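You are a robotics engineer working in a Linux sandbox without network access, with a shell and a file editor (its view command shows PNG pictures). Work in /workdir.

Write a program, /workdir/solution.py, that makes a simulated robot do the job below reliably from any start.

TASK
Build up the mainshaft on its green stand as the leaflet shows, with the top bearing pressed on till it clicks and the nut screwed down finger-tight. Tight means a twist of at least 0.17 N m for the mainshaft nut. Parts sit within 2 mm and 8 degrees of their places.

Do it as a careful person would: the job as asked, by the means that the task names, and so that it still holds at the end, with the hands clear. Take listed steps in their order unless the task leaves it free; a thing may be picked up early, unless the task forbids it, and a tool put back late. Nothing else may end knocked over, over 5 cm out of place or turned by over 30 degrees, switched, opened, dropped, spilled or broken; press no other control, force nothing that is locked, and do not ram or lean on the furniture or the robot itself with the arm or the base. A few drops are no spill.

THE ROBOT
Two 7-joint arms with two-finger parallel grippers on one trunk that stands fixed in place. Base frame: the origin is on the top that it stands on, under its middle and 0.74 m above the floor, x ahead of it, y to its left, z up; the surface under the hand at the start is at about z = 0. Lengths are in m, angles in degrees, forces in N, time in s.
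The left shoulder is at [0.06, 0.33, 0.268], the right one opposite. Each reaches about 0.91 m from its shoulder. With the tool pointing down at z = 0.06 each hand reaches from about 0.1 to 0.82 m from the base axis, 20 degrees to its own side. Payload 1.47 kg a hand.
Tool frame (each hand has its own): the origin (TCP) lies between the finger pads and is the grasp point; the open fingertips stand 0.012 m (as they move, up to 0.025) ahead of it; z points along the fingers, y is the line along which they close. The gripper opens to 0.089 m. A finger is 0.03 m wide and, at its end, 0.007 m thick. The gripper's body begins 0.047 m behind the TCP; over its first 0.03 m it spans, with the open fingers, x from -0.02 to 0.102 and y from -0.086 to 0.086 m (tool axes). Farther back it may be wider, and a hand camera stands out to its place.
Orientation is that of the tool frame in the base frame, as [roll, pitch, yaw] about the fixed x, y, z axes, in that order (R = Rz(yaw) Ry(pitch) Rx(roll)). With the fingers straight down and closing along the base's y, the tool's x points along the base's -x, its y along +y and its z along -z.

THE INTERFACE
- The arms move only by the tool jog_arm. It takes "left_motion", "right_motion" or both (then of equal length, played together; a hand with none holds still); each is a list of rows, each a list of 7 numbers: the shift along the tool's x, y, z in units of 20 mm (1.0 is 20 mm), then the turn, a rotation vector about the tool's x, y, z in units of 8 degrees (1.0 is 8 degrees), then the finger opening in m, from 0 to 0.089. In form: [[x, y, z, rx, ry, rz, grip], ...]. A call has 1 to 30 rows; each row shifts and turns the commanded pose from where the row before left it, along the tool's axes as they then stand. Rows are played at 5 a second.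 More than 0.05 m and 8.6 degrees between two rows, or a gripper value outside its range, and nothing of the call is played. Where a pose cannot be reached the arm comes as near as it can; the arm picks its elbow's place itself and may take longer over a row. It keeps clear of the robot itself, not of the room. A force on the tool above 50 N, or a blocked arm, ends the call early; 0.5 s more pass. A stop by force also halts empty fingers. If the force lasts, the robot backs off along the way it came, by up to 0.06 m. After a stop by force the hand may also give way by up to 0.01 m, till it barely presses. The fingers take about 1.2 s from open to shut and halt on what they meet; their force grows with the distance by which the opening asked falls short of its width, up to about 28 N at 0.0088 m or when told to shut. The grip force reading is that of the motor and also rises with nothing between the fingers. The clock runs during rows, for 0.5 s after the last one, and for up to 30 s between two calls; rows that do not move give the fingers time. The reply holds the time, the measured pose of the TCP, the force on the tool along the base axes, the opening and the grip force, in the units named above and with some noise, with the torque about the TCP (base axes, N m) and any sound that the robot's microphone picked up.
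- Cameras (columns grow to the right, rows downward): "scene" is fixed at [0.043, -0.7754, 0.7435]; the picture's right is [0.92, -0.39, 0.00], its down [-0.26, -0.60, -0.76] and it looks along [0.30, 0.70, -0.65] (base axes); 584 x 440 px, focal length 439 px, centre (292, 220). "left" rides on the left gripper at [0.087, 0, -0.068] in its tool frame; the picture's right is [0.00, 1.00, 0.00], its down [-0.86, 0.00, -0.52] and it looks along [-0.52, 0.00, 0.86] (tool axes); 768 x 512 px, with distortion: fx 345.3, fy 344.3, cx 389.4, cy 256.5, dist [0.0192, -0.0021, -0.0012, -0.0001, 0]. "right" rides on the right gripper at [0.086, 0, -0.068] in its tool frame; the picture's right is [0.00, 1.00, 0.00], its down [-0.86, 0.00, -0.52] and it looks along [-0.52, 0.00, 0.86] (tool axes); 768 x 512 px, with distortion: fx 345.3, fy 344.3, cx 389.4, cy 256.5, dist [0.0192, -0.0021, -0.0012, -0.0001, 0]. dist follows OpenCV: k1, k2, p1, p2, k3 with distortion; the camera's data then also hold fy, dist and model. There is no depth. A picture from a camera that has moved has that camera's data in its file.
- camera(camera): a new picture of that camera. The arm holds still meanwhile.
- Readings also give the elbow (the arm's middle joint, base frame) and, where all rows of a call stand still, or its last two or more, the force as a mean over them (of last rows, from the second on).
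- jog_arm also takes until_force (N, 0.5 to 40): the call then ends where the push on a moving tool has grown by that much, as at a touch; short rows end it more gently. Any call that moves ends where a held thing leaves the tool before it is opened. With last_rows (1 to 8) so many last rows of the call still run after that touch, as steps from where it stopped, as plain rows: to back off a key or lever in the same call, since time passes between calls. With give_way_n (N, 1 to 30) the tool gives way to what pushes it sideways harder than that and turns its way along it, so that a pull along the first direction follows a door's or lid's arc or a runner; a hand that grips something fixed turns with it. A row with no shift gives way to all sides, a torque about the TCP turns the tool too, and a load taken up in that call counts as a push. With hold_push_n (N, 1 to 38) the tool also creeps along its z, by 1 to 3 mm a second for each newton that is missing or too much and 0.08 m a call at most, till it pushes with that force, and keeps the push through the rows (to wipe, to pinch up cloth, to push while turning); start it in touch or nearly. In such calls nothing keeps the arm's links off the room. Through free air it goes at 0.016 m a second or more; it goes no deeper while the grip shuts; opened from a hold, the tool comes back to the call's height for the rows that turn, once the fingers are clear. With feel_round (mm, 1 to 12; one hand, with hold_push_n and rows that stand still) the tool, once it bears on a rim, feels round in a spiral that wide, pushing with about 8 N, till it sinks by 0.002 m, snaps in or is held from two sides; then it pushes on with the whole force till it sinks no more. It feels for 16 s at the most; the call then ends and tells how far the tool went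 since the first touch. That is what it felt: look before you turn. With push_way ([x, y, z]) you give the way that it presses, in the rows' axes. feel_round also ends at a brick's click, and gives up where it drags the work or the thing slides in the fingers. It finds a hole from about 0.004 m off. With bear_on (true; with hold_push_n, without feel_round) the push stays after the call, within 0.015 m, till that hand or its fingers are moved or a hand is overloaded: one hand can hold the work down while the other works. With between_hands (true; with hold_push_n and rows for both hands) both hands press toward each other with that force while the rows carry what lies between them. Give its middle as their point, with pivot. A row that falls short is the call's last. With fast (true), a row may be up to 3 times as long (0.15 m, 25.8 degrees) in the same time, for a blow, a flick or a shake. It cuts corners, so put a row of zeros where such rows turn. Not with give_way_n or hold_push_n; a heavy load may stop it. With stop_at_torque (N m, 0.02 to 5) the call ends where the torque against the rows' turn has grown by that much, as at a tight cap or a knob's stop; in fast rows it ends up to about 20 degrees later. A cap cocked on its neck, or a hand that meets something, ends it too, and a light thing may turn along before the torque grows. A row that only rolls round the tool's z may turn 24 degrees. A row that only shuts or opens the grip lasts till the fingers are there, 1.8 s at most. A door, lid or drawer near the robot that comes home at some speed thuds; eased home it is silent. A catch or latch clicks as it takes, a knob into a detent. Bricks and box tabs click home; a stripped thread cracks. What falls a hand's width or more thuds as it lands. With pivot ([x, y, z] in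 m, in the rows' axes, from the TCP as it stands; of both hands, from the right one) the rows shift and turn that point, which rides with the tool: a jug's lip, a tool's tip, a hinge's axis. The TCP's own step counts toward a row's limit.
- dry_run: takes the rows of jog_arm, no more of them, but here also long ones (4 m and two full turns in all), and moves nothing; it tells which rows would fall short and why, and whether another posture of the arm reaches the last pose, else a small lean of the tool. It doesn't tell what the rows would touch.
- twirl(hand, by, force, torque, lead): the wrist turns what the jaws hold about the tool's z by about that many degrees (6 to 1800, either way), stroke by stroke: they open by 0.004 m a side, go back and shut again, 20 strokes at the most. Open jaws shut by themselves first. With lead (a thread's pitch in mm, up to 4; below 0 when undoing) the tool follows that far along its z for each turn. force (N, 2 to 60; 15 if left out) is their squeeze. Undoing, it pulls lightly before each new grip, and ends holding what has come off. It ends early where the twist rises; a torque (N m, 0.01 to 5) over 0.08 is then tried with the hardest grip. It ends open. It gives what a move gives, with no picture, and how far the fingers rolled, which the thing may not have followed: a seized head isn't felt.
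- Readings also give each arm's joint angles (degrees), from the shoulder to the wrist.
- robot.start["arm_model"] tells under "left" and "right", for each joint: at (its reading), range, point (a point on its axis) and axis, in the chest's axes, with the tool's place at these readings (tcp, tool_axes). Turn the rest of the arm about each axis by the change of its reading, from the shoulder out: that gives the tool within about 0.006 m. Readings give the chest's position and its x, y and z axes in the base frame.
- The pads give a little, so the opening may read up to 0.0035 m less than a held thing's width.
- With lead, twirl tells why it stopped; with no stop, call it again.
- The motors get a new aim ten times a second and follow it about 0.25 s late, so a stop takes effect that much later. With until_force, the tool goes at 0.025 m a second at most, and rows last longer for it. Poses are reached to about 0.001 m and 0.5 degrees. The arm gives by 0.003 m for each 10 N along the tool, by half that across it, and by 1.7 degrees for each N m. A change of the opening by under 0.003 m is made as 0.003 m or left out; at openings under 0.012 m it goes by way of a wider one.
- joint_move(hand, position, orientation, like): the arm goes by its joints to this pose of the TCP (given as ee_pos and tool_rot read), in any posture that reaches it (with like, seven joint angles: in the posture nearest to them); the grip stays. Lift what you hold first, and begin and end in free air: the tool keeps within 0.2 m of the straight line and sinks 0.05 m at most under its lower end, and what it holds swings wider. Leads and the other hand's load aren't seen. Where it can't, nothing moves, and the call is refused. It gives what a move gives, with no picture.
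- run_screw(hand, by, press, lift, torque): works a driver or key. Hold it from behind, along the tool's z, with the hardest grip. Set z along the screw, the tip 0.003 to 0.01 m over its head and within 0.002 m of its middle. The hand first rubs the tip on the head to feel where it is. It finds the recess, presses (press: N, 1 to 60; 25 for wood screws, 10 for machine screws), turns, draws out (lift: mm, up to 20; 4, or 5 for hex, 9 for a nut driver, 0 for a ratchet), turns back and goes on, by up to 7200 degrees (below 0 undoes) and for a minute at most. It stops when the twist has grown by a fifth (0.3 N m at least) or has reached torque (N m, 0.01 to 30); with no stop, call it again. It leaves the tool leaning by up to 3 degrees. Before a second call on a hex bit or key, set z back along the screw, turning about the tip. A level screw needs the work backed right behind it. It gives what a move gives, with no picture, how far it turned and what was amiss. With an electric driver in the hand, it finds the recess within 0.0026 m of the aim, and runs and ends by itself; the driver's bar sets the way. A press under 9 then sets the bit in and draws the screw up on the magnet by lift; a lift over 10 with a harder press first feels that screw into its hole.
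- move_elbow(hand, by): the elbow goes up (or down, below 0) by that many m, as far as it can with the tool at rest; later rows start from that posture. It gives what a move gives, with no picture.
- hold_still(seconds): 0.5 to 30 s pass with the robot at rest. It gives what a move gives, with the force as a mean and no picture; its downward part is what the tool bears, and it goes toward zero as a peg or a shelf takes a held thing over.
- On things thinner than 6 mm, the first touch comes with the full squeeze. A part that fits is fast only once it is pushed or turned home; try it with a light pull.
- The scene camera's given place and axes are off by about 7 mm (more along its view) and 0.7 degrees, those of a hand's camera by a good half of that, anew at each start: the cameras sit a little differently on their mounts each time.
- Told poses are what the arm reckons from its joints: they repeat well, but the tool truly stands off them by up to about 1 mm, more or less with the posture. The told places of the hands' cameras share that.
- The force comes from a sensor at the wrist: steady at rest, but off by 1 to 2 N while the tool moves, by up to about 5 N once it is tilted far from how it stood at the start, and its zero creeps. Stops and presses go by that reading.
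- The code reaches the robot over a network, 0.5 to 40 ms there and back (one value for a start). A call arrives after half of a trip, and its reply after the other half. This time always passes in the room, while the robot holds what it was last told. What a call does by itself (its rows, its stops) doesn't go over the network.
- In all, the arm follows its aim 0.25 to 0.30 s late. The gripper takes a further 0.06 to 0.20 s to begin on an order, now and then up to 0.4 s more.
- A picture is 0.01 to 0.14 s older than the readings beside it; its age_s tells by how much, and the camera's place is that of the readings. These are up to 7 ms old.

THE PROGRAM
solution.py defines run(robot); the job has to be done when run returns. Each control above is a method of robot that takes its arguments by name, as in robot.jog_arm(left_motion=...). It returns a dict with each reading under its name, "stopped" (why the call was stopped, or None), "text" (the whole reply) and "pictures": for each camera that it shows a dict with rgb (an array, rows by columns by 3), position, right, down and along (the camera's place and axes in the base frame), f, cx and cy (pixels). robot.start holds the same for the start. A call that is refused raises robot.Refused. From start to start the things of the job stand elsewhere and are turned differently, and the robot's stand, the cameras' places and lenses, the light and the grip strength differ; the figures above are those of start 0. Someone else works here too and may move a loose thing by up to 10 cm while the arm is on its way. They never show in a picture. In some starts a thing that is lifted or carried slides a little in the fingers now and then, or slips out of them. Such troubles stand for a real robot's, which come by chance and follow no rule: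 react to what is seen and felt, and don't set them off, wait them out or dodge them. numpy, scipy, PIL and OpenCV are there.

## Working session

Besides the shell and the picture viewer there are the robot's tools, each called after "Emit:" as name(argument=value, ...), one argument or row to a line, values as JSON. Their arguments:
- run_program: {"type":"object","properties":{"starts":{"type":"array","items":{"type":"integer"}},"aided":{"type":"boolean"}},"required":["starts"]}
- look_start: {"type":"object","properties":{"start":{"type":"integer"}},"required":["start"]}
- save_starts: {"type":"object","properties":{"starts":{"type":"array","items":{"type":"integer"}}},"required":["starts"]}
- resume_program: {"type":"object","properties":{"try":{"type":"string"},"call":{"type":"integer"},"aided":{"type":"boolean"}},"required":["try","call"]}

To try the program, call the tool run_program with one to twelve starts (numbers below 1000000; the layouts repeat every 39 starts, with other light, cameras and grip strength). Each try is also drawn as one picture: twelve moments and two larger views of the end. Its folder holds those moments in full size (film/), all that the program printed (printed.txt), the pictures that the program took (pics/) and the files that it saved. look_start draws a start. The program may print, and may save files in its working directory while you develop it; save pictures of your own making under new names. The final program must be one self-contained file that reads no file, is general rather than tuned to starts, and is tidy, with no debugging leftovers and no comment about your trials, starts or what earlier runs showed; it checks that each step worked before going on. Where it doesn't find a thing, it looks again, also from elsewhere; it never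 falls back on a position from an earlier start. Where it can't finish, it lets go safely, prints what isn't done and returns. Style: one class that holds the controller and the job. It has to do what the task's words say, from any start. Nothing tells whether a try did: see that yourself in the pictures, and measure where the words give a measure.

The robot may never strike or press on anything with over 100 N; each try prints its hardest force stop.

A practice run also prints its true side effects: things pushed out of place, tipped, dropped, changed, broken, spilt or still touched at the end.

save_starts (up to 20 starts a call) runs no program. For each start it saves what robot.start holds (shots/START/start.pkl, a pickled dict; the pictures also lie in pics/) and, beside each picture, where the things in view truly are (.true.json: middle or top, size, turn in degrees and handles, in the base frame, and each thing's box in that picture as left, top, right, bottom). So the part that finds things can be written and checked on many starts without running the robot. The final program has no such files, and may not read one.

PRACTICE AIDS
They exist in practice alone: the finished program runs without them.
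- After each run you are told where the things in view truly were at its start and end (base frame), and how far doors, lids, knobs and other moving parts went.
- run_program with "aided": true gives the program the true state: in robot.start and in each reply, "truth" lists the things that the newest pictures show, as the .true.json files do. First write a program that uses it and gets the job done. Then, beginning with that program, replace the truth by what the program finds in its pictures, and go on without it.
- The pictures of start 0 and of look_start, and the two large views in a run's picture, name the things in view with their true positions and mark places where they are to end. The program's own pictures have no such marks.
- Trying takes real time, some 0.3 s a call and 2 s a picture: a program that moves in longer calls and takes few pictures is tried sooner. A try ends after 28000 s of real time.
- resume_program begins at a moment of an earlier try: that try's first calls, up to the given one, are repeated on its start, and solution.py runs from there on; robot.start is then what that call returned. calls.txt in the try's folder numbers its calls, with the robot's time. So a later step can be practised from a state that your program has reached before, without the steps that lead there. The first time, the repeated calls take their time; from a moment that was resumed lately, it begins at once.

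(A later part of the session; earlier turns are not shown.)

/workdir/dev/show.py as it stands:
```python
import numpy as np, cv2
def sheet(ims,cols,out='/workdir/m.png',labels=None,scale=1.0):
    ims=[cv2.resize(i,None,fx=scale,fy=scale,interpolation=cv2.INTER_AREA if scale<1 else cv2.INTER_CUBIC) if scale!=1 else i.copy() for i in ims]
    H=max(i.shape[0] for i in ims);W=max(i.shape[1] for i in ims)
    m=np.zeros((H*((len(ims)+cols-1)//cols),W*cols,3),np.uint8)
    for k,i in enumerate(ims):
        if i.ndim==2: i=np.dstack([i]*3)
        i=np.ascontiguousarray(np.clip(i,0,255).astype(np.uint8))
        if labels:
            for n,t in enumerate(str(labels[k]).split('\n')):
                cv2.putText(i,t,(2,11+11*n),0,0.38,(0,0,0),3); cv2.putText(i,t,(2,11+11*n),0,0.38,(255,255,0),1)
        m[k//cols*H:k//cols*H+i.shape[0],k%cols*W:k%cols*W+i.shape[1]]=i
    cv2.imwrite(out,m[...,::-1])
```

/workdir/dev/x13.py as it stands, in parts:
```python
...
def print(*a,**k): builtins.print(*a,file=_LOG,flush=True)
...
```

View /workdir/m.png

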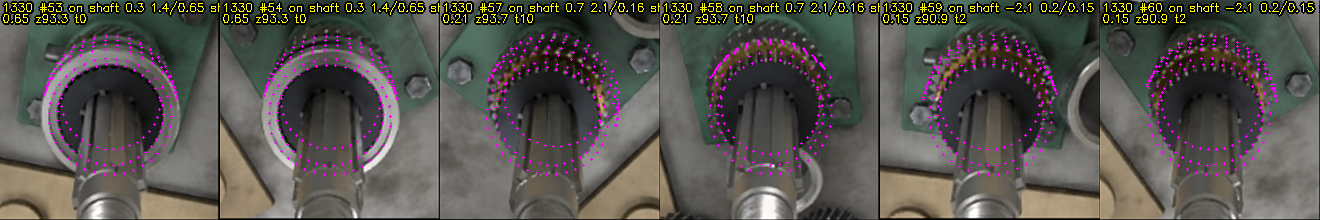

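```bash
cd /workdir; sed -n 170,190p runs/060_start1330/log.txt; for s in 1319 1321 1333; do echo == $s; grep -E "COCK|REAL|take off|closed|lower|felt|on shaft|change|Mishap|put down|heard|does not" runs/060_start$s/log.txt | uniq -f1 | cut -c1-130 | tail -75; done
```

```text
     held [ 0.2 -0.  21.8] -> [ 0.6 -0.  21.4] pitch 0.1 -> -0.3
  gauge 15.61 r 282.9 -115.9 224.7 TOUCH F [-0.3, 0.4, -1.7] 0.0 w 0.0601 27.7 
  gauge -16.32 r 277.7 -84.4 224.0 TOUCH F [0.0, -0.7, -1.8] 0.0 w 0.0601 27.9 
    GAUGE shift right shift -0.36 play 15.96/15.00
  gauge 16.47 r 296.3 -97.6 224.5 TOUCH F [-1.0, -0.1, -1.6] 0.0 w 0.0601 27.7 
  gauge -15.25 r 265.0 -102.8 224.3 TOUCH F [0.3, -0.2, -2.0] -0.01 w 0.0601 27.5 
    GAUGE shift right shift 0.61 play 15.86/15.00
  lower 131.6 -> 130.6 r 280.3 -100.0 164.0  F [-0.5, 0.0, -1.6] 0.01 w 0.0601 28.5 
  #53 on shaft 0.3 1.4/0.65 shift [279.5 -98.5  93.3] tilt 0 score 0.65
  #54 on shaft 0.3 1.4/0.65 shift [279.5 -98.5  93.3] tilt 0 score 0.65
COCKING shift
take off right [-0.7 -0.  -0.7] -0.73 1.05 [ 46.  11.  -0. 101.   1. 115.   1.]
  closed r 283.9 -94.6 110.2  F [-0.3, -0.3, 0.1] 0.01 w 0.0587 27.7 
  #55 held FAR shift [ 266.  -112.1  273.5] tilt 1 score 0.56
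     held [ 8.3 -0.  15.8] -> [-12.8  -0.   21.3] pitch 47.0 -> 46.4
  #56 held shift [280.7 -99.9 261.8] tilt 1 score 0.52
     held [-12.8  -0.   21.3] -> [-12.7   0.   21.7] pitch 46.4 -> 46.1
   ['heard: thud'] 880.0
COCKED
  #57 on shaft 0.7 2.1/0.16 shift [282.2 -98.3  93.7] tilt 10 score 0.21
  #58 on shaft 0.7 2.1/0.16 shift [282.2 -98.3  93.7] tilt 10 score 0.21
== 1319
  lower 142.5 -> 141.4 l 279.5 1.1 163.9  F [-1.2, -0.1, -0.3] 0.0 w 0.05 27.7 
  #29 on shaft 0.1 0.8/0.79 brass [278.2   1.9  81.1] tilt 0 score 0.79
COCKING brass
take off right [-0.7 -0.  -0.7] -0.73 1.07 [ 58.  27.  -0.  78.  -2. 121.  -2.]
  closed r 282.2 7.6 103.5  F [1.2, -0.4, 0.8] -0.06 w 0.0491 27.0 
COCKED
  #32 on shaft 2.6 6.4/0.11 brass [287.2  -0.9  83.6] tilt 16 score 0.70
The brass synchro ring does not sit right and is taken off again.
take off right [-0.8 -0.1 -0.7] -0.91 1.74 [ 29.  19.  -0. 103.  42. 110.  39.]
  closed r 298.1 -4.1 98.6  F [0.2, -0.1, 0.4] 0.0 w 0.0505 27.4 
  lower 76.0 -> 80.2 r 287.4 -2.4 101.7 TOUCH F [-1.5, 0.2, 1.3] -0.03 w 0.0505 27.8 
  #35 on shaft 0.6 0.9/0.83 brass [279.8  -0.7  81.6] tilt 2 score 0.83
  closed r 435.1 -211.7 39.2  F [-0.4, -0.8, 0.2] -0.02 w 0.0451 28.1 
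  lower 135.0 -> 173.4 r 279.8 -0.1 203.5 TOUCH F [-0.2, -0.1, -1.4] -0.01 w 0.0451 28.2 
  lower 135.0 -> 170.6 r 279.7 -0.2 200.7 TOUCH F [0.0, 0.1, -0.6] -0.01 w 0.0451 28.1 
  lower 135.0 -> 168.9 r 279.8 -0.5 199.0 TOUCH F [0.2, 0.4, -0.9] -0.02 w 0.0451 28.7 
  lower 135.0 -> 134.4 r 279.6 -0.4 164.5  F [-0.3, -0.1, -1.2] -0.02 w 0.0451 28.6 
  #40 on shaft 0.1 0.7/0.44 hub [280.1  -1.1  93.1] tilt 0 score 0.44
  closed r 60.4 127.3 33.6  F [0.0, -0.9, 1.3] -0.03 w 0.0599 28.1 
  lower 131.6 -> 130.9 r 279.7 -1.0 164.3  F [-0.2, -0.6, -1.3] -0.02 w 0.0599 27.7 
  #45 on shaft 0.1 0.9/0.60 shift [279.9  -1.1  93.1] tilt 1 score 0.60
COCKING shift
take off right [-0.7  0.  -0.7] -0.73 1.08 [ 35.   6.  -1. 110.  34.  98.  44.]
  closed r 285.8 -2.7 110.1  F [-0.5, -0.1, 1.1] -0.09 w 0.0597 28.0 
COCKED
  #48 on shaft 11.2 4.6/0.40 shift [285.1  -2.  104.2] tilt 24 score 0.77
REAL
take off right [-0.7 -0.  -0.8] -0.91 2.2 [ 29.  18.  -0. 103.  42. 110.  39.]
  closed r 296.2 -4.6 117.8  F [-0.2, 0.0, 0.7] -0.1 w 0.0597 27.7 
  lower 98.9 -> 99.5 r 283.1 -1.2 128.9  F [-0.3, -0.1, -1.1] -0.05 w 0.0597 28.3 
  #51 on shaft -0.2 0.8/0.65 shift [279.9  -0.8  92.8] tilt 0 score 0.65
COCKING shift
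take off left [-0.7 -0.  -0.7] -0.73 1.11 [ 58.  27.  -0.  78.  -2. 122.  -3.]
  closed l 282.6 -5.3 110.5  F [0.8, 0.7, 0.0] -0.01 w 0.0597 27.5 
COCKED
  #54 on shaft 10.1 3.9/0.35 shift [282.6   0.2 103.1] tilt 18 score 0.71
REAL
take off right [-0.7 -0.  -0.7] -0.91 1.35 [ 24.  -2.  -1. 129.  57.  91.  47.]
  closed r 289.8 -8.2 116.2  F [-1.7, -2.2, 1.2] -0.01 w 0.0608 27.9 
  put down pitch 48 r 383.5 165.2 48.7 TOUCH F [0.1, -0.4, -1.5] -0.03 w 0.0605 28.0 
  closed l 388.7 160.5 43.0  F [-0.7, -0.2, -0.8] 0.02 w 0.0591 27.4 
  lower 131.0 -> 130.6 l 280.1 1.5 164.6  F [-0.3, 0.5, -2.5] 0.02 w 0.0591 27.6 
  #64 on shaft 0.6 0.7/0.64 shift [279.4   1.9  93.6] tilt 1 score 0.64
COCKING shift
take off right [-0.7 -0.  -0.7] -0.73 1.04 [ 58.  27.  -0.  78.  -2. 122.  -3.]
  closed r 282.2 6.0 111.5  F [2.1, -0.9, 0.9] -0.03 w 0.0597 27.5 
COCKED
  #67 on shaft 10.8 3.9/0.35 shift [283.3   2.2 103.8] tilt 22 score 0.72
The shift sleeve does not sit right and is taken off again.
take off left [-0.7  0.  -0.7] -0.91 1.91 [ 23.  -2.  -1. 129.  57.  91.  47.]
  closed l 290.3 10.6 118.0  F [-1.6, 1.8, 0.4] 0.12 w 0.0599 28.4 
  lower 99.3 -> 98.7 l 281.9 1.8 127.6  F [-0.7, 0.9, -2.1] 0.14 w 0.0599 27.8 
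  #70 on shaft 0.1 0.5/0.67 shift [279.3   1.2  93.1] tilt 0 score 0.67
  closed r 334.0 -191.7 38.7  F [0.0, 0.1, 0.4] -0.02 w 0.05 27.8 
  lower 144.2 -> 144.8 r 279.4 -1.2 165.7  F [-0.3, 0.0, -0.1] -0.02 w 0.05 28.2 
  #75 on shaft 1.1 0.9/0.78 brass [279.8  -0.7 106.1] tilt 1 score 0.78
COCKING brass
take off left [-0.7 -0.  -0.7] -0.73 0.95 [ 58.  27.  -0.  77.  -2. 122.  -3.]
  closed l 282.8 -5.4 132.3  F [-0.1, 0.6, -0.1] 0.04 w 0.0489 28.0 
COCKED
  #78 on shaft 0.4 0.4/0.79 brass [279.2   1.6 105.4] tilt 1 score 0.79
COCKING brass
take off right [-0.8 -0.  -0.7] -0.73 0.98 [ 33.  -2.  -1. 120.  40.  89.  51.]
  closed r 285.4 -1.9 131.9  F [-0.1, -0.1, 0.8] 0.0 w 0.0489 27.1 
COCKED
  #81 on shaft 2.6 3.3/0.74 brass [282.2  -3.7 107.6] tilt 2 score 0.80
The brass synchro ring does not sit right and is taken off again.
take off right [-0.8 -0.  -0.7] -0.73 0.98 [ 31. -10.  -1. 130.  46.  80.  58.]
  closed r 287.3 -8.8 131.7  F [0.0, 0.3, 0.4] -0.02 w 0.0489 27.8 
  put down pitch 57 r 379.7 169.3 45.0 TOUCH F [-0.1, -0.2, -0.1] -0.02 w 0.0489 27.9 
Mishap: the brass synchro ring is not where it was seen.
  closed l 320.6 124.4 31.5  F [-1.1, 0.8, -0.3] 0.03 w 0.05 27.8 
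  lower 142.7 -> 141.6 l 279.5 2.2 163.9  F [-1.0, 1.0, -1.4] 0.03 w 0.05 27.6 
  #94 on shaft 1.1 0.4/0.77 brass [279.3   1.6 106.1] tilt 1 score 0.77
Mishap: enough.
== 1321
  lower 79.0 -> 92.0 r 290.2 -402.5 120.2 TOUCH F [-0.5, 0.0, 0.3] -0.01 w 0.0591 28.3 
  felt -> 92.1 r 290.3 -403.2 120.2 stopped in row 3 (right hand): it sank and bears again, or is held from two sides; the command
  lower 79.0 -> 92.0 r 290.3 -403.1 120.1 TOUCH F [-0.7, 0.5, 0.5] -0.02 w 0.0591 27.7 
  lower 79.0 -> 105.4 r 289.2 -402.9 133.6 TOUCH F [-0.5, 0.1, -1.2] -0.01 w 0.0591 28.2 
  felt -> 91.3 r 290.3 -402.3 119.5 stopped in row 3 (right hand): it sank and bears again, or is held from two sides; the command
  lower 79.0 -> 91.2 r 290.3 -402.4 119.4 TOUCH F [-0.7, -0.3, 0.5] -0.03 w 0.0591 27.8 
  felt -> 91.0 r 290.6 -403.5 119.1 stopped in row 3 (right hand): it sank and bears again, or is held from two sides; the command
  lower 79.0 -> 90.9 r 290.6 -403.5 119.0 TOUCH F [-0.9, 0.1, 0.5] -0.02 w 0.0591 27.8 
  put down pitch 49 r 385.4 -578.8 49.1 TOUCH F [-0.1, -0.3, 0.9] 0.02 w 0.0587 28.0 
Mishap: the shift sleeve is not where it was seen.
  closed r 381.9 -582.8 43.8  F [0.5, -1.0, 1.1] -0.04 w 0.0597 27.9 
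  lower 130.4 -> 129.5 r 279.5 -400.1 164.1  F [0.0, -0.5, -1.1] 0.0 w 0.0597 28.1 
  #45 on shaft 14.7 8.2/0.41 shift [ 285.3 -405.6  107.7] tilt 15 score 0.55
REAL
take off right [-0.8  0.  -0.6] -0.91 1.33 [-48.  -1.  -1. 125.  27. 115.  24.]
  closed r 287.5 -416.2 121.0  F [-0.6, -0.9, 2.5] -0.02 w 0.062 27.8 
Mishap: the shift sleeve does not sit well in the fingers.
  put down pitch 55 r 287.5 -190.5 53.8 TOUCH F [-0.1, -0.1, -1.4] 0.0 w 0.0617 28.1 
  closed r 292.8 -187.0 42.9  F [0.2, -0.3, 1.1] -0.01 w 0.0597 28.0 
  lower 131.2 -> 131.0 r 280.7 -399.4 164.8  F [-0.1, -0.5, -1.3] -0.01 w 0.0597 27.9 
  #54 on shaft 9.9 5.1/0.40 shift [ 281.8 -404.3  102.9] tilt 25 score 0.71
REAL
take off right [-0.6  0.  -0.8] -0.91 2.15 [-41.   4.  -0. 119.  20. 119.  18.]
  closed r 288.1 -413.9 116.6  F [-0.1, -0.8, 1.6] -0.07 w 0.0597 27.6 
  lower 98.6 -> 99.1 r 282.6 -400.6 127.4  F [-0.3, -0.3, -0.7] -0.04 w 0.0597 27.4 
  #57 on shaft -0.0 0.4/0.65 shift [ 279.3 -399.5   93. ] tilt 1 score 0.65
COCKING shift
take off right [-0.8 -0.  -0.6] -0.8 0.9 [ -2.  -4.   0. 122. -14. 113. -16.]
  closed r 286.9 -397.2 110.1  F [-0.2, 0.2, 0.4] 0.02 w 0.0597 27.9 
COCKED
  #60 on shaft 9.6 0.8/0.47 shift [ 279.3 -398.9  102.6] tilt 12 score 0.68
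REAL
take off right [-0.9 -0.  -0.5] -0.73 1.44 [-37. -12.  -1. 128.  17. 108.  22.]
  closed r 282.1 -403.5 120.2  F [0.4, -0.2, 2.0] -0.05 w 0.0591 28.1 
  lower 79.0 -> 81.3 r 288.1 -402.2 110.5 TOUCH F [-0.7, -0.5, 1.0] -0.06 w 0.0591 28.1 
  #63 on shaft 0.2 0.1/0.64 shift [ 279.6 -399.8   93.2] tilt 0 score 0.64
COCKING shift
take off right [-0.7  0.  -0.7] -0.73 0.88 [-16.  -6.   0. 121.  -1. 112.  -1.]
  closed r 285.3 -400.9 110.1  F [-0.8, -0.4, 0.7] -0.07 w 0.0597 28.2 
COCKED
  #67 on shaft 10.7 3.4/0.39 shift [ 277.  -397.5  103.7] tilt 18 score 0.68
REAL
take off right [-0.9 -0.1 -0.5] -0.73 2.5 [-16.  -7.   0. 122.  -1. 112.  -1.]
  closed r 281.7 -398.4 121.4  F [-1.1, -0.6, 1.7] -0.05 w 0.0617 28.2 
  lower 79.0 -> 81.7 r 288.0 -403.9 111.6 TOUCH F [-0.8, 0.1, 1.0] -0.06 w 0.0601 27.9 
  #70 on shaft -0.2 0.3/0.67 shift [ 279.3 -399.6   92.8] tilt 1 score 0.67
COCKING shift
take off right [-0.8 -0.  -0.6] -0.8 0.93 [  5.  -8.   1. 127. -20. 111. -23.]
  closed r 286.2 -395.6 110.4  F [-0.5, -0.5, 0.4] 0.01 w 0.0597 27.8 
COCKED
  #73 on shaft 10.5 2.3/0.34 shift [ 280.  -402.   103.5] tilt 15 score 0.67
The shift sleeve does not sit right and is taken off again.
take off right [-0.8  0.  -0.6] -0.91 1.07 [-40.   3.  -0. 120.  20. 119.  18.]
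  closed r 286.1 -411.5 116.7  F [-0.4, -0.1, 2.4] -0.11 w 0.0604 28.5 
  lower 79.0 -> 82.1 r 288.4 -402.6 111.3  F [-1.2, 0.0, 1.2] -0.08 w 0.0604 28.0 
  #76 on shaft -0.1 0.4/0.62 shift [ 279.2 -400.1   92.9] tilt 1 score 0.62
  closed r 343.6 -625.3 38.5  F [-0.6, -0.4, 0.3] 0.01 w 0.0492 27.4 
  lower 143.6 -> 143.7 r 278.3 -399.6 165.1  F [-0.5, -0.5, -0.1] 0.0 w 0.0492 28.2 
  #81 on shaft -0.1 0.9/0.77 brass [ 278.6 -399.4  104.9] tilt 1 score 0.77
COCKING brass
take off right [-0.8  0.  -0.6] -0.8 0.88 [-24.  -1.  -0. 118.   5. 116.   6.]
  closed r 286.9 -404.9 131.0  F [-0.5, -0.5, 1.2] -0.09 w 0.0492 27.7 
COCKED
  #84 on shaft 0.8 0.6/0.75 brass [ 279.4 -399.2  105.8] tilt 2 score 0.75
COCKING brass
take off right [-0.8 -0.  -0.7] -0.73 0.71 [  4. -13.   1. 129. -19. 107. -24.]
  closed r 284.9 -395.4 131.8  F [-0.6, -0.1, -0.3] 0.02 w 0.0505 28.2 
COCKED
  #88 on shaft 2.8 7.1/0.06 brass [ 278.6 -392.7  107.8] tilt 5 score 0.81
The brass synchro ring does not sit right and is taken off again.
take off right [-0.7 -0.  -0.7] -0.8 0.93 [-63. -38.  -2. 154.  40.  98.  49.]
  closed r 272.7 -401.2 131.4  F [-0.3, -1.2, 1.4] 0.05 w 0.0505 27.9 
  lower 100.0 -> 104.6 r 287.6 -402.2 131.3 TOUCH F [-0.4, -0.6, 0.9] -0.05 w 0.0505 28.2 
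  #91 on shaft 1.3 1.0/0.78 brass [ 278.5 -399.9  106.3] tilt 0 score 0.78
Mishap: enough.
== 1333
COCKED
  #26 on shaft 4.5 2.9/0.19 brass [231.6 -52.6  85.5] tilt 10 score 0.71
The brass synchro ring does not sit right and is taken off again.
take off right [-0.8 -0.  -0.7] -0.86 1.0 [ 25.  -7.  -1. 132.  44.  97.  42.]
  closed r 241.1 -58.0 102.9  F [0.9, 0.8, 0.1] 0.06 w 0.0505 28.2 
  put down pitch 55 r 77.0 101.6 34.3 TOUCH F [0.1, 0.3, -0.2] -0.01 w 0.0499 27.7 
  closed r 82.7 101.6 23.2  F [0.7, 0.4, 0.9] -0.01 w 0.0499 27.8 
  lower 142.2 -> 142.9 r 229.7 -50.6 165.8  F [0.1, 0.1, 0.2] -0.01 w 0.0493 27.5 
  #35 on shaft 1.2 1.3/0.75 brass [229.2 -51.1  82.2] tilt 1 score 0.75
  closed r 363.9 -209.0 39.4  F [0.6, 0.4, 0.3] 0.01 w 0.0453 28.3 
   ['heard: thud'] 567.8
Mishap: the synchro hub slipped out of the fingers.
  closed r 326.0 -86.1 32.9  F [0.1, 1.0, 0.2] -0.02 w 0.045 27.5 
  lower 131.8 -> 169.8 r 230.8 -49.5 203.1 TOUCH F [0.1, 1.0, -1.2] 0.0 w 0.045 27.9 
  lower 131.8 -> 169.6 r 230.0 -49.1 202.9 TOUCH F [0.9, 0.7, -0.5] -0.02 w 0.045 28.1 
  lower 131.8 -> 173.0 r 230.7 -49.7 206.3 TOUCH F [0.4, 0.8, -1.3] -0.01 w 0.045 27.6 
  lower 131.8 -> 139.0 r 230.0 -49.7 172.3 TOUCH F [1.0, 1.7, -1.6] -0.03 w 0.0443 27.8 
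  #42 on shaft -0.5 1.1/0.42 hub [229.1 -50.6  92.5] tilt 0 score 0.42
  closed r 15.7 168.7 34.3  F [0.2, 0.7, 0.8] -0.01 w 0.0589 28.1 
  lower 131.5 -> 132.6 r 231.0 -49.8 166.9  F [0.0, 0.5, -1.3] -0.02 w 0.0589 27.7 
  #47 on shaft -0.4 1.4/0.65 shift [229.1 -51.2  92.6] tilt 1 score 0.65
COCKING shift
take off right [-0.7  0.  -0.7] -0.73 0.98 [ 59.  12.   0.  99.  -1. 116.  -1.]
  closed r 232.3 -45.9 110.1  F [-0.4, 0.6, 0.6] 0.06 w 0.0601 28.1 
COCKED
  #51 on shaft 10.3 2.4/0.40 shift [230.  -47.7 103.3] tilt 18 score 0.70
REAL
take off right [-0.7 -0.  -0.7] -0.91 1.18 [ 67.  27.  -0.  87. -10. 130. -10.]
  closed r 233.6 -37.0 116.1  F [0.0, 0.6, 0.5] 0.1 w 0.0592 27.7 
  lower 79.0 -> 83.0 r 232.3 -45.8 109.2 TOUCH F [-0.7, 1.0, 0.5] 0.11 w 0.0592 28.1 
  #54 on shaft 0.2 0.8/0.61 shift [229.3 -50.1  93.2] tilt 2 score 0.61
COCKING shift
take off right [-0.8  0.  -0.7] -0.73 1.03 [ 87. -17.   2. 135. -40.  89. -51.]
  closed r 224.9 -47.2 109.9  F [-0.8, 0.5, 0.3] -0.02 w 0.0592 27.9 
COCKED
  #57 on shaft 9.8 5.8/0.37 shift [235.7 -48.6 102.8] tilt 16 score 0.66
REAL
take off right [-0.8 -0.  -0.7] -0.91 1.07 [ 45.  25.   0.  90.  17. 127.  17.]
  closed r 245.8 -42.7 117.0  F [-1.6, 1.8, 0.7] 0.09 w 0.0605 27.7 
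  lower 79.0 -> 82.3 r 234.3 -44.3 110.7 TOUCH F [-0.6, 0.7, -1.6] 0.09 w 0.0605 28.1 
  #61 on shaft 0.1 0.8/0.61 shift [229.4 -50.5  93.1] tilt 1 score 0.61
COCKING shift
take off right [-0.8  0.  -0.7] -0.73 0.98 [ 34.  -7.  -1. 124.  33.  97.  42.]
  closed r 235.2 -52.4 110.0  F [-0.5, 0.5, 0.2] 0.05 w 0.0595 28.1 
COCKED
  #64 on shaft 10.7 2.1/0.41 shift [230.8 -48.1 103.7] tilt 16 score 0.73
The shift sleeve does not sit right and is taken off again.
take off right [-0.8  0.  -0.7] -0.91 1.13 [ 59.  29.  -0.  85.  -1. 132.  -1.]
  closed r 237.0 -38.9 117.8  F [-1.1, 1.1, 0.5] 0.15 w 0.0601 27.5 
  lower 136.8 -> 136.6 r 228.6 -53.1 165.8  F [-0.4, 0.5, -2.1] 0.02 w 0.0589 27.9 
  #71 on shaft 10.1 2.7/0.38 shift [227.6 -49.3 103.1] tilt 15 score 0.66
The shift sleeve does not sit right and is taken off again.
take off right [-0.8 -0.1 -0.6] -0.91 1.62 [ 91.   4.   1. 121. -41. 107. -36.]
  closed r 220.0 -40.7 116.7  F [0.1, 1.6, 0.4] 0.02 w 0.0605 28.1 
  lower 79.0 -> 81.8 r 232.4 -45.9 111.1 TOUCH F [-0.2, 1.2, -1.8] 0.08 w 0.0592 28.5 
  #78 on shaft -0.0 0.5/0.60 shift [229.6 -50.3  93. ] tilt 0 score 0.60
  closed r 275.3 -251.0 38.5  F [-0.5, 0.5, -0.3] 0.01 w 0.0496 28.0 
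  lower 144.0 -> 143.8 r 229.3 -51.5 164.9  F [-0.2, 0.9, -0.8] 0.0 w 0.0496 28.1 
  #83 on shaft 1.3 0.4/0.68 brass [229.8 -50.5 106.3] tilt 1 score 0.68
COCKING brass
take off right [-0.7  0.  -0.7] -0.73 0.91 [ 87. -16.   1. 135. -40.  89. -51.]
  closed r 224.8 -47.4 132.4  F [-0.3, 0.5, -0.1] -0.04 w 0.0487 27.9 
COCKED
  #86 on shaft 0.6 0.9/0.74 brass [231.  -50.1 105.6] tilt 1 score 0.74
COCKING brass
take off right [-0.8  0.  -0.6] -0.8 0.98 [ 59.  18.  -0.  93.  -1. 121.  -1.]
  closed r 236.1 -42.2 131.3  F [-0.7, 0.6, -0.2] 0.1 w 0.0493 27.8 
COCKED
  #89 on shaft 1.6 3.5/0.62 brass [230.1 -46.6 106.6] tilt 3 score 0.73
The brass synchro ring does not sit right and is taken off again.
take off right [-0.8  0.  -0.7] -0.8 0.99 [ 25. -33.  -1. 152.  54.  77.  63.]
  closed r 234.8 -54.7 130.7  F [-0.4, 0.1, -0.4] -0.01 w 0.0493 28.0 
  lower 100.0 -> 103.9 r 237.2 -53.0 130.9 TOUCH F [-0.4, 0.3, 0.3] 0.01 w 0.0493 27.8 
  #92 on shaft 0.9 0.6/0.78 brass [230.2 -50.7 105.9] tilt 2 score 0.78
Mishap: enough.
```

```bash
cd /workdir; cat > /tmp/sc.py <<'E'
import glob,re,collections
D=collections.defaultdict(list)
for f in sorted(glob.glob('runs/*/log.txt')):
    run=int(f.split('/')[1][:3])
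    if run<35: continue
    last=None
    for l in open(f):
        m=re.match(r'\s+#(\d+) on shaft (\S+) (\S+)/(\S+) (\w+) \[.*\] tilt (\d+) score (\S+)',l)
        if m:
            key=m.groups()[1:]
            if key==last: continue
            last=key
            D[m[5]].append((float(m[7]),f.split('/')[1],int(m[1]),float(m[2]),float(m[3]),int(m[6])))
for k,v in D.items():
    v.sort(); print(k,len(v),'median',v[len(v)//2][0]); 
    for x in v[:6]: print('    ',x)
E
python /tmp/sc.py; sed -n 1,145p src/a_head.py
```

```text
bearing 79 median 0.79
     (0.14, '040_start156', 67, -1.5, 0.1, 1)
     (0.22, '052_start1136', 68, 0.5, 0.9, 0)
     (0.64, '038_start125', 5, -0.4, 0.3, 1)
     (0.66, '036_start125', 3, 0.3, 0.6, 2)
     (0.67, '040_start172', 74, 1.2, 0.2, 1)
     (0.7, '053_start1141', 83, 1.1, 1.2, 1)
nut 70 median 0.65
     (0.22, '051_start1121', 102, -2.2, 1.1, 1)
     (0.22, '052_start1106', 92, -2.9, 1.4, 1)
     (0.25, '051_start1111', 85, -1.4, 0.9, 1)
     (0.25, '052_start1126', 83, 0.7, 2.2, 5)
     (0.54, '040_start172', 86, 1.0, 0.5, 1)
     (0.54, '053_start1141', 99, 0.4, 0.8, 1)
washer 37 median 0.53
     (0.42, '055_start1131', 80, 3.2, 0.9, 2)
     (0.46, '051_start1121', 98, 0.1, 1.0, 2)
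     (0.46, '052_start1106', 83, 1.9, 0.7, 13)
     (0.48, '053_start1163', 78, 2.9, 0.3, 2)
     (0.49, '040_start169', 87, 2.7, 0.8, 1)
     (0.49, '051_start1106', 80, 1.6, 1.9, 10)
needle 75 median 0.58
     (0.29, '051_start1101', 7, 10.2, 0.6, 1)
     (0.36, '052_start1136', 7, 7.7, 2.3, 3)
     (0.46, '040_start178', 38, -1.8, 0.9, 2)
     (0.46, '051_start1121', 50, 0.5, 0.5, 1)
     (0.46, '053_start1141', 56, -0.5, 1.1, 1)
     (0.47, '040_start158', 38, 1.5, 0.5, 1)
red 39 median 0.81
     (0.68, '053_start1141', 13, -1.4, 0.9, 1)
     (0.72, '040_start158', 13, -0.1, 1.4, 2)
     (0.72, '060_start1321', 13, -0.8, 0.6, 1)
     (0.76, '051_start1116', 13, -0.7, 1.6, 2)
     (0.76, '055_start1177', 15, -0.2, 0.7, 1)
     (0.77, '040_start160', 13, -1.0, 0.3, 2)
brass 113 median 0.78
     (0.3, '052_start1146', 17, 0.2, 1.0, 1)
     (0.48, '051_start1101', 26, 7.1, 4.0, 13)
     (0.54, '051_start1101', 22, 6.9, 8.2, 10)
     (0.6, '051_start1101', 24, 3.5, 7.3, 16)
     (0.68, '051_start1101', 28, 3.5, 7.3, 15)
     (0.68, '060_start1333', 83, 1.3, 0.4, 1)
hub 38 median 0.43
     (0.37, '052_start1136', 27, -3.2, 0.5, 1)
     (0.38, '053_start1163', 25, 0.6, 0.8, 2)
     (0.39, '053_start1157', 23, -2.2, 0.4, 2)
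     (0.4, '052_start1131', 28, -0.4, 0.4, 0)
     (0.4, '052_start1141', 38, -1.3, 0.3, 2)
     (0.4, '053_start1141', 25, -0.9, 0.8, 2)
shift 82 median 0.66
     (0.15, '060_start1330', 59, -2.1, 0.2, 2)
     (0.21, '060_start1330', 57, 0.7, 2.1, 10)
     (0.47, '053_start1141', 34, 19.7, 8.5, 6)
     (0.49, '053_start1141', 30, 8.0, 6.2, 19)
     (0.54, '060_start1330', 47, 9.3, 6.6, 18)
     (0.55, '060_start1321', 45, 14.7, 8.2, 15)
blue 36 median 0.98
     (0.88, '053_start1141', 61, -0.1, 0.8, 0)
     (0.89, '052_start1141', 58, 0.9, 1.0, 1)
     (0.92, '051_start1121', 55, 1.3, 0.4, 1)
     (0.92, '052_start1106', 57, 0.8, 0.1, 0)
     (0.93, '040_start156', 48, 0.6, 0.7, 1)
     (0.93, '051_start1106', 54, 1.9, 1.0, 1)
yellow 35 median 0.91
     (-0.42, '051_start1121', 59, -1.2, 0.8, 5)
     (0.83, '051_start1116', 48, 0.5, 0.8, 2)
     (0.86, '040_start162', 56, -0.2, 0.8, 0)
     (0.86, '052_start1131', 55, 0.5, 0.6, 1)
     (0.87, '040_start178', 48, -0.5, 0.5, 1)
     (0.87, '053_start1157', 51, 0.3, 0.4, 2)
spacer 35 median 0.8
     (0.34, '052_start1111', 65, 3.3, 0.5, 9)
     (0.39, '051_start1111', 57, -4.7, 2.8, 7)
     (0.75, '039_start125', 52, -0.7, 0.7, 1)
     (0.76, '040_start169', 70, 0.2, 1.1, 1)
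     (0.76, '040_start172', 62, -0.2, 0.8, 2)
     (0.76, '040_start174', 56, 0.7, 0.9, 1)
green 33 median 0.82
     (0.72, '053_start1141', 76, -0.2, 0.9, 1)
     (0.76, '040_start178', 58, -0.5, 0.1, 1)
     (0.77, '052_start1106', 72, 1.0, 0.3, 1)
     (0.78, '040_start172', 67, -0.3, 0.9, 0)
     (0.78, '051_start1106', 69, 1.2, 0.4, 0)
     (0.78, '051_start1116', 58, 0.2, 0.6, 1)
copper 37 median 0.85
     (0.73, '040_start163', 5, -0.6, 0.5, 1)
     (0.76, '040_start158', 3, -0.4, 0.8, 1)
     (0.76, '052_start1136', 3, -0.4, 1.1, 1)
     (0.76, '055_start1177', 5, 0.6, 0.5, 1)
     (0.77, '053_start1141', 3, -1.6, 0.9, 1)
     (0.78, '052_start1111', 3, -1.3, 0.2, 1)
"""Builds up the gearbox mainshaft on its stand with a two-armed robot."""
import heapq
from contextlib import suppress
from types import SimpleNamespace as Record

import cv2
import numpy as np
from scipy import ndimage
from scipy.linalg import block_diag
from scipy.optimize import least_squares
from scipy.spatial.transform import Rotation

HANDS = ("left", "right")
AHEAD, LEFT, UP = np.eye(3)
WIDE = 0.089

# The leaflet's steps, each with the height at which the part's underside comes to rest.
STEPS = (("copper", 0.054), ("needle", 0.058), ("red", 0.058), ("brass", 0.078), ("hub", 0.084),
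         ("shift", 0.081), ("brass", 0.102), ("needle", 0.102), ("blue", 0.102), ("yellow", 0.128),
         ("spacer", 0.145), ("green", 0.157), ("bearing", 0.173), ("washer", 0.187), ("nut", 0.190))

# Width, height, and how far above its underside the fingertips take hold of a part.
KINDS = {
    "copper": Record(name="copper thrust ring", width=0.042, height=0.004, hold=-0.001),
    "needle": Record(name="needle bearing", width=0.031, height=0.026, hold=0.013),
    "red": Record(name="red-ringed gear", width=0.057, height=0.026, hold=0.008),
    "brass": Record(name="brass synchro ring", width=0.050, height=0.006, hold=-0.001),
    "hub": Record(name="synchro hub", width=0.045, height=0.018, hold=0.007),
    "shift": Record(name="shift sleeve", width=0.060, height=0.024, hold=0.013),
    "blue": Record(name="blue-ringed gear", width=0.052, height=0.025, hold=0.014),
    "yellow": Record(name="yellow-ringed gear", width=0.047, height=0.017, hold=0.006),
    "spacer": Record(name="distance sleeve", width=0.034, height=0.012, hold=0.003),
    "green": Record(name="green-ringed gear", width=0.040, height=0.015, hold=0.004),
    "bearing": Record(name="mainshaft bearing", width=0.047, height=0.014, hold=0.003),
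    "washer": Record(name="lock washer", width=0.031, height=0.003, hold=-0.001),
    "nut": Record(name="mainshaft nut", width=0.024, height=0.013, hold=0.003),
    "red upturned": Record(name="upturned red-ringed gear", width=0.057, height=0.026, hold=0.014),
    "blue upturned": Record(name="upturned blue-ringed gear", width=0.052, height=0.025, hold=0.007),
}
# Each kind's shape in mm: the rings that make it up (bore radius, outer radius, bottom, top), and the
# circles that show as edges (radius, height, weight).
SHAPES = {
    "copper": (((13, 21, 0, 4),), ((20.4, 4, 1), (13.1, 4, 1), (20.6, 0.2, 0.8), (13.1, 0.2, 0.8))),
    "needle": (((13.2, 15.5, 0, 26),), ((15.3, 26, 1), (13.2, 26, 0.7), (15.3, 0, 1))),
    "red": (((15.9, 28.5, 0, 18), (15.9, 20, 18, 26)), ((15.9, 26, 1), (20, 26, 0.8), (23.4, 20, 0.8), (28.5, 0, 0.2))),
    "brass": (((20.3, 24.7, 0, 6),), ((20.3, 6, 1), (20.3, 0, 1), (24.7, 6, 0.5), (24.7, 0, 0.4))),
    "hub": (((13, 22.5, 0, 18),), ((22.5, 18, 1), (13.2, 18, 0.8), (22.5, 0, 0.8))),
    "shift": (((26.2, 29.9, 0, 24), (23, 27, 3, 21)),
              ((26.2, 24, 1), (23, 21, 1), (23, 3, 1), (29.7, 23, 0.7), (29.9, 16, 0.8), (29.9, 8, 0.8),
               (29.9, 0.5, 0.8))),
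    "blue": (((15.8, 26, 6, 25),), ((22.6, 25, 1), (17.8, 25, 1), (15.8, 25, 0.7), (26, 6, 0.2))),
    "yellow": (((12.9, 23.3, 0, 17),), ((20.5, 17, 1), (15.4, 17, 1), (12.9, 17, 0.5), (23.3, 0, 0.2))),
    "spacer": (((13.2, 16.9, 0, 12),), ((13.4, 12, 1), (16.4, 12, 1), (16.8, 0.2, 0.6), (13.3, 0.2, 0.6))),
    "green": (((13, 20, 0, 15),), ((17.5, 15, 1), (13.9, 15, 1), (20, 0, 0.2))),
    "bearing": (((10.2, 23.4, 0, 14),),
                ((20, 14, 1), (13.6, 14, 1), (10.4, 14, 0.8), (22.8, 14, 0.7), (23.3, 0.3, 0.4))),
    "washer": (((8.7, 15.4, 0, 3),), ((15.3, 2.5, 1), (8.8, 2.5, 1), (15.3, 0.5, 1), (8.8, 0.5, 1))),
    "nut": (((7.4, 11.9, 0, 13),), ((7.4, 13, 1), (11.9, 13, 1.5), (11.9, 0, 0.6))),
    "red upturned": (((15.9, 28.5, 8, 26),), ((15.8, 26, 1.5), (16.2, 0, 0.8), (26.5, 26, 0.3))),
    "blue upturned": (((15.8, 26, 0, 17), (15.8, 19.5, 17, 25)),
                      ((16, 25, 1), (19.4, 25, 1), (20.2, 19, 0.6), (25.1, 19, 0.4))),
    "tip": (((0, 8, 0, 20),), ((7.7, 20, 3),)),
}
# A circle on each kind's top (radius and height in mm), and its colour there beside the grey bench's:
# the logarithms of red and of blue over green, and the least and the most of the brightness.
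FACES = {
    "copper": (17, 4, 0.48, -0.48, -1.3, 1), "needle": (14.2, 26, -0.02, 0.05, -3, -0.5),
    "red": (22, 20, 0.73, -0.05, -1.3, 1), "brass": (22, 6, 0.23, -0.73, -1.3, 1),
    "hub": (17.5, 18, -0.04, 0.08, -3, -0.3), "shift": (27.3, 24, 0, 0, -0.8, 1),
    "blue": (20.2, 25, -0.44, 0.52, -1.3, 1), "yellow": (17.5, 17, 0.16, -1.1, -1.3, 1),
    "spacer": (14.7, 12, 0, 0, -0.7, 1), "green": (15.5, 15, -0.7, -0.5, -1.3, 1),
    "bearing": (16.5, 14, 0, 0.02, -3, -0.3), "washer": (12, 3, -0.03, 0.07, -3, -0.5),
    "nut": (10, 13, 0, 0, -0.7, 1),
    "red upturned": (22, 26, -0.02, 0.03, -1, 1), "blue upturned": (19, 25, 0, 0, -1, 1),
}
# The gears whose two sides differ, as they look upside down.
UPTURNED = {"red": "red upturned", "blue": "blue upturned"}
BLACK = ("needle", "hub", "washer")
SPLINED = ("hub", "yellow", "green")
# The rings that are too thin to stay on their edge.
TOPPLING = ("copper", "washer")
# Where a part's underside stops until it is pressed or screwed home.
CATCHES = {"bearing": 0.175, "nut": 0.1997}
NUT_PITCH = 1.5
NUT_TORQUE = 0.25
SHAFT_TOP = 0.208
SPLINE_TOP = 0.173
BOARD = 0.009
PEDESTAL = 0.008
WOOD = (0.13, -0.2)
NOTHING = (np.zeros((0, 3)), np.zeros(0))
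EMPTY = Record(centre=np.array([0.0, 0.0, 0.02]), axis=-UP)
PALM = 0.047
LENS = np.array([0.087, 0.0, -0.068])
GAZE = np.array([[0.0, 1.0, 0.0], [-0.857, 0.0, -0.515], [-0.515, 0.0, 0.857]])
MOUNT_DOUBT = (0.004, 0.004, 0.008, 0.007, 0.007, 0.007)

# Balls that fill an arm: joint, axis and distance along it, axis and distance aside, radius.
NEAR_BALLS = ((1, 2, 0.0, 1, 0.0, 0.05), (1, 2, 0.0, 1, 0.045, 0.05), (1, 2, 0.0, 1, 0.085, 0.05),
              (1, 2, 0.07, 1, 0.08, 0.048), (1, 2, 0.115, 1, 0.04, 0.048), (1, 2, 0.15, 1, 0.0, 0.047),
              (1, 2, 0.2, 1, 0.0, 0.046), (1, 2, 0.25, 1, 0.0, 0.046))
ELBOW_BALLS = ((3, 4, 0.0, 3, 0.0, 0.048), (3, 4, 0.0, 3, -0.045, 0.046), (3, 4, 0.0, 3, -0.085, 0.046),
               (4, 4, -0.3, 3, -0.07, 0.044), (4, 4, -0.26, 3, -0.03, 0.043), (4, 4, -0.22, 3, 0.0, 0.042))
FAR_BALLS = ((4, 4, -0.17, 5, 0.0, 0.04), (4, 4, -0.12, 5, -0.035, 0.032), (4, 4, -0.08, 5, -0.06, 0.03),
             (4, 4, -0.04, 5, -0.06, 0.032), (4, 4, 0.0, 5, -0.055, 0.04), (4, 4, 0.0, 5, 0.0, 0.043))
# Balls that fill the wrist, the gripper's body, its camera and its plug: place in the tool frame, radius.
BODY_BALLS = ((0, 0, -0.27, 0.041), (0, 0, -0.235, 0.041), (0, 0, -0.2, 0.041), (0, 0, -0.165, 0.041),
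              (0, 0, -0.13, 0.039), (0, 0.02, -0.1, 0.032), (0, -0.02, -0.1, 0.032),
              (0, 0, -0.07, 0.023), (0, 0.03, -0.07, 0.023), (0, -0.03, -0.07, 0.023),
              (0.085, 0, -0.068, 0.021), (0.058, 0, -0.098, 0.014), (0, -0.047, -0.167, 0.014))
# Balls that fill the box on the gripper's back.
BOX_BALLS = tuple((-0.042, y, z, 0.018) for y in (-0.006, 0.006) for z in (-0.089, -0.105))
# Balls that fill a finger: x, y from its pad outward, z from its tip, radius.
FINGER_BALLS = ((0, 0.024, -0.06, 0.02), (0, 0.012, -0.04, 0.017),
                (-0.009, 0.005, -0.02, 0.006), (0.009, 0.005, -0.02, 0.006),
                (-0.0115, 0.0035, -0.0035, 0.0035), (0, 0.0035, -0.0035, 0.0035),
                (0.0115, 0.0035, -0.0035, 0.0035))


class MainshaftBuilder:
    """The controller of both arms and the job that it does."""

    def __init__(self, robot):
        self.robot = robot
        self.state = robot.start
        self.arms = {hand: self.read_arm(hand) for hand in HANDS}
        self.failures = (RuntimeError, ValueError, IndexError, robot.Refused)
        self.random = np.random.default_rng(0)
        self.sounds = ""
        self.stand = None
        self.stack_top = 0.0
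        self.free_ahead = 0.0
        self.views = []
        self.parts = []
        self.refuted = []
        self.first_look = None
        self.last_look = []
        self.boards = []
        self.clutter = np.zeros((0, 4))
        self.bare = np.zeros((0, 3))
        self.needed = [name for name, _ in STEPS]
        self.mishaps = 0
        self.surveyed = False
        self.on_the_shaft = False
```

```bash
cd /workdir; cat dev/fits.py | head -40; python dev/fits.py 040_start156:67,68 052_start1136:68,69,7,27 051_start1121:102,103,59 052_start1106:92,93 051_start1111:85,86,57 052_start1126:83,84 051_start1101:7,8 052_start1146:17,18 052_start1111:65,66 053_start1163:25 053_start1157:23
```

```text
import sys; sys.path.insert(0,'/workdir/dev')
from sv import *
from show import sheet
def getfits(run):
    L=pickle.load(open(glob.glob(f'/workdir/runs/{run}/log.pkl')[0],'rb'))
    return [(tag,Record(**f),Record(**v),t) for tag,f,v,t in L['fits']],L
if __name__=='__main__':
    b=builder(0); ims=[];labs=[]
    for arg in sys.argv[1:]:
        run,ids=arg.split(':'); F,_=getfits(run)
        for i in (range(len(F)) if ids=='all' else [k for k in range(len(F)) if ids in F[k][0]+' '+F[k][1].kind] if not ids[0].isdigit() else map(int,ids.split(','))):
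            tag,f,v,t=F[i]; ims.append(draw(b,f,Record(view=v),220,R=min(v.rgb.shape[0]/2,345*1.0*max(KINDS[f.kind].width,0.036)/((f.centre-v.eye)@v.axes[2])))); labs.append('%s #%d %s %s\n%.2f z%.1f t%.0f'%(run.split('start')[-1],i,tag,f.kind,f.score,f.centre[2]*1000,b.angle(f.axis,UP)))
    sheet(ims,6,labels=labs)
```

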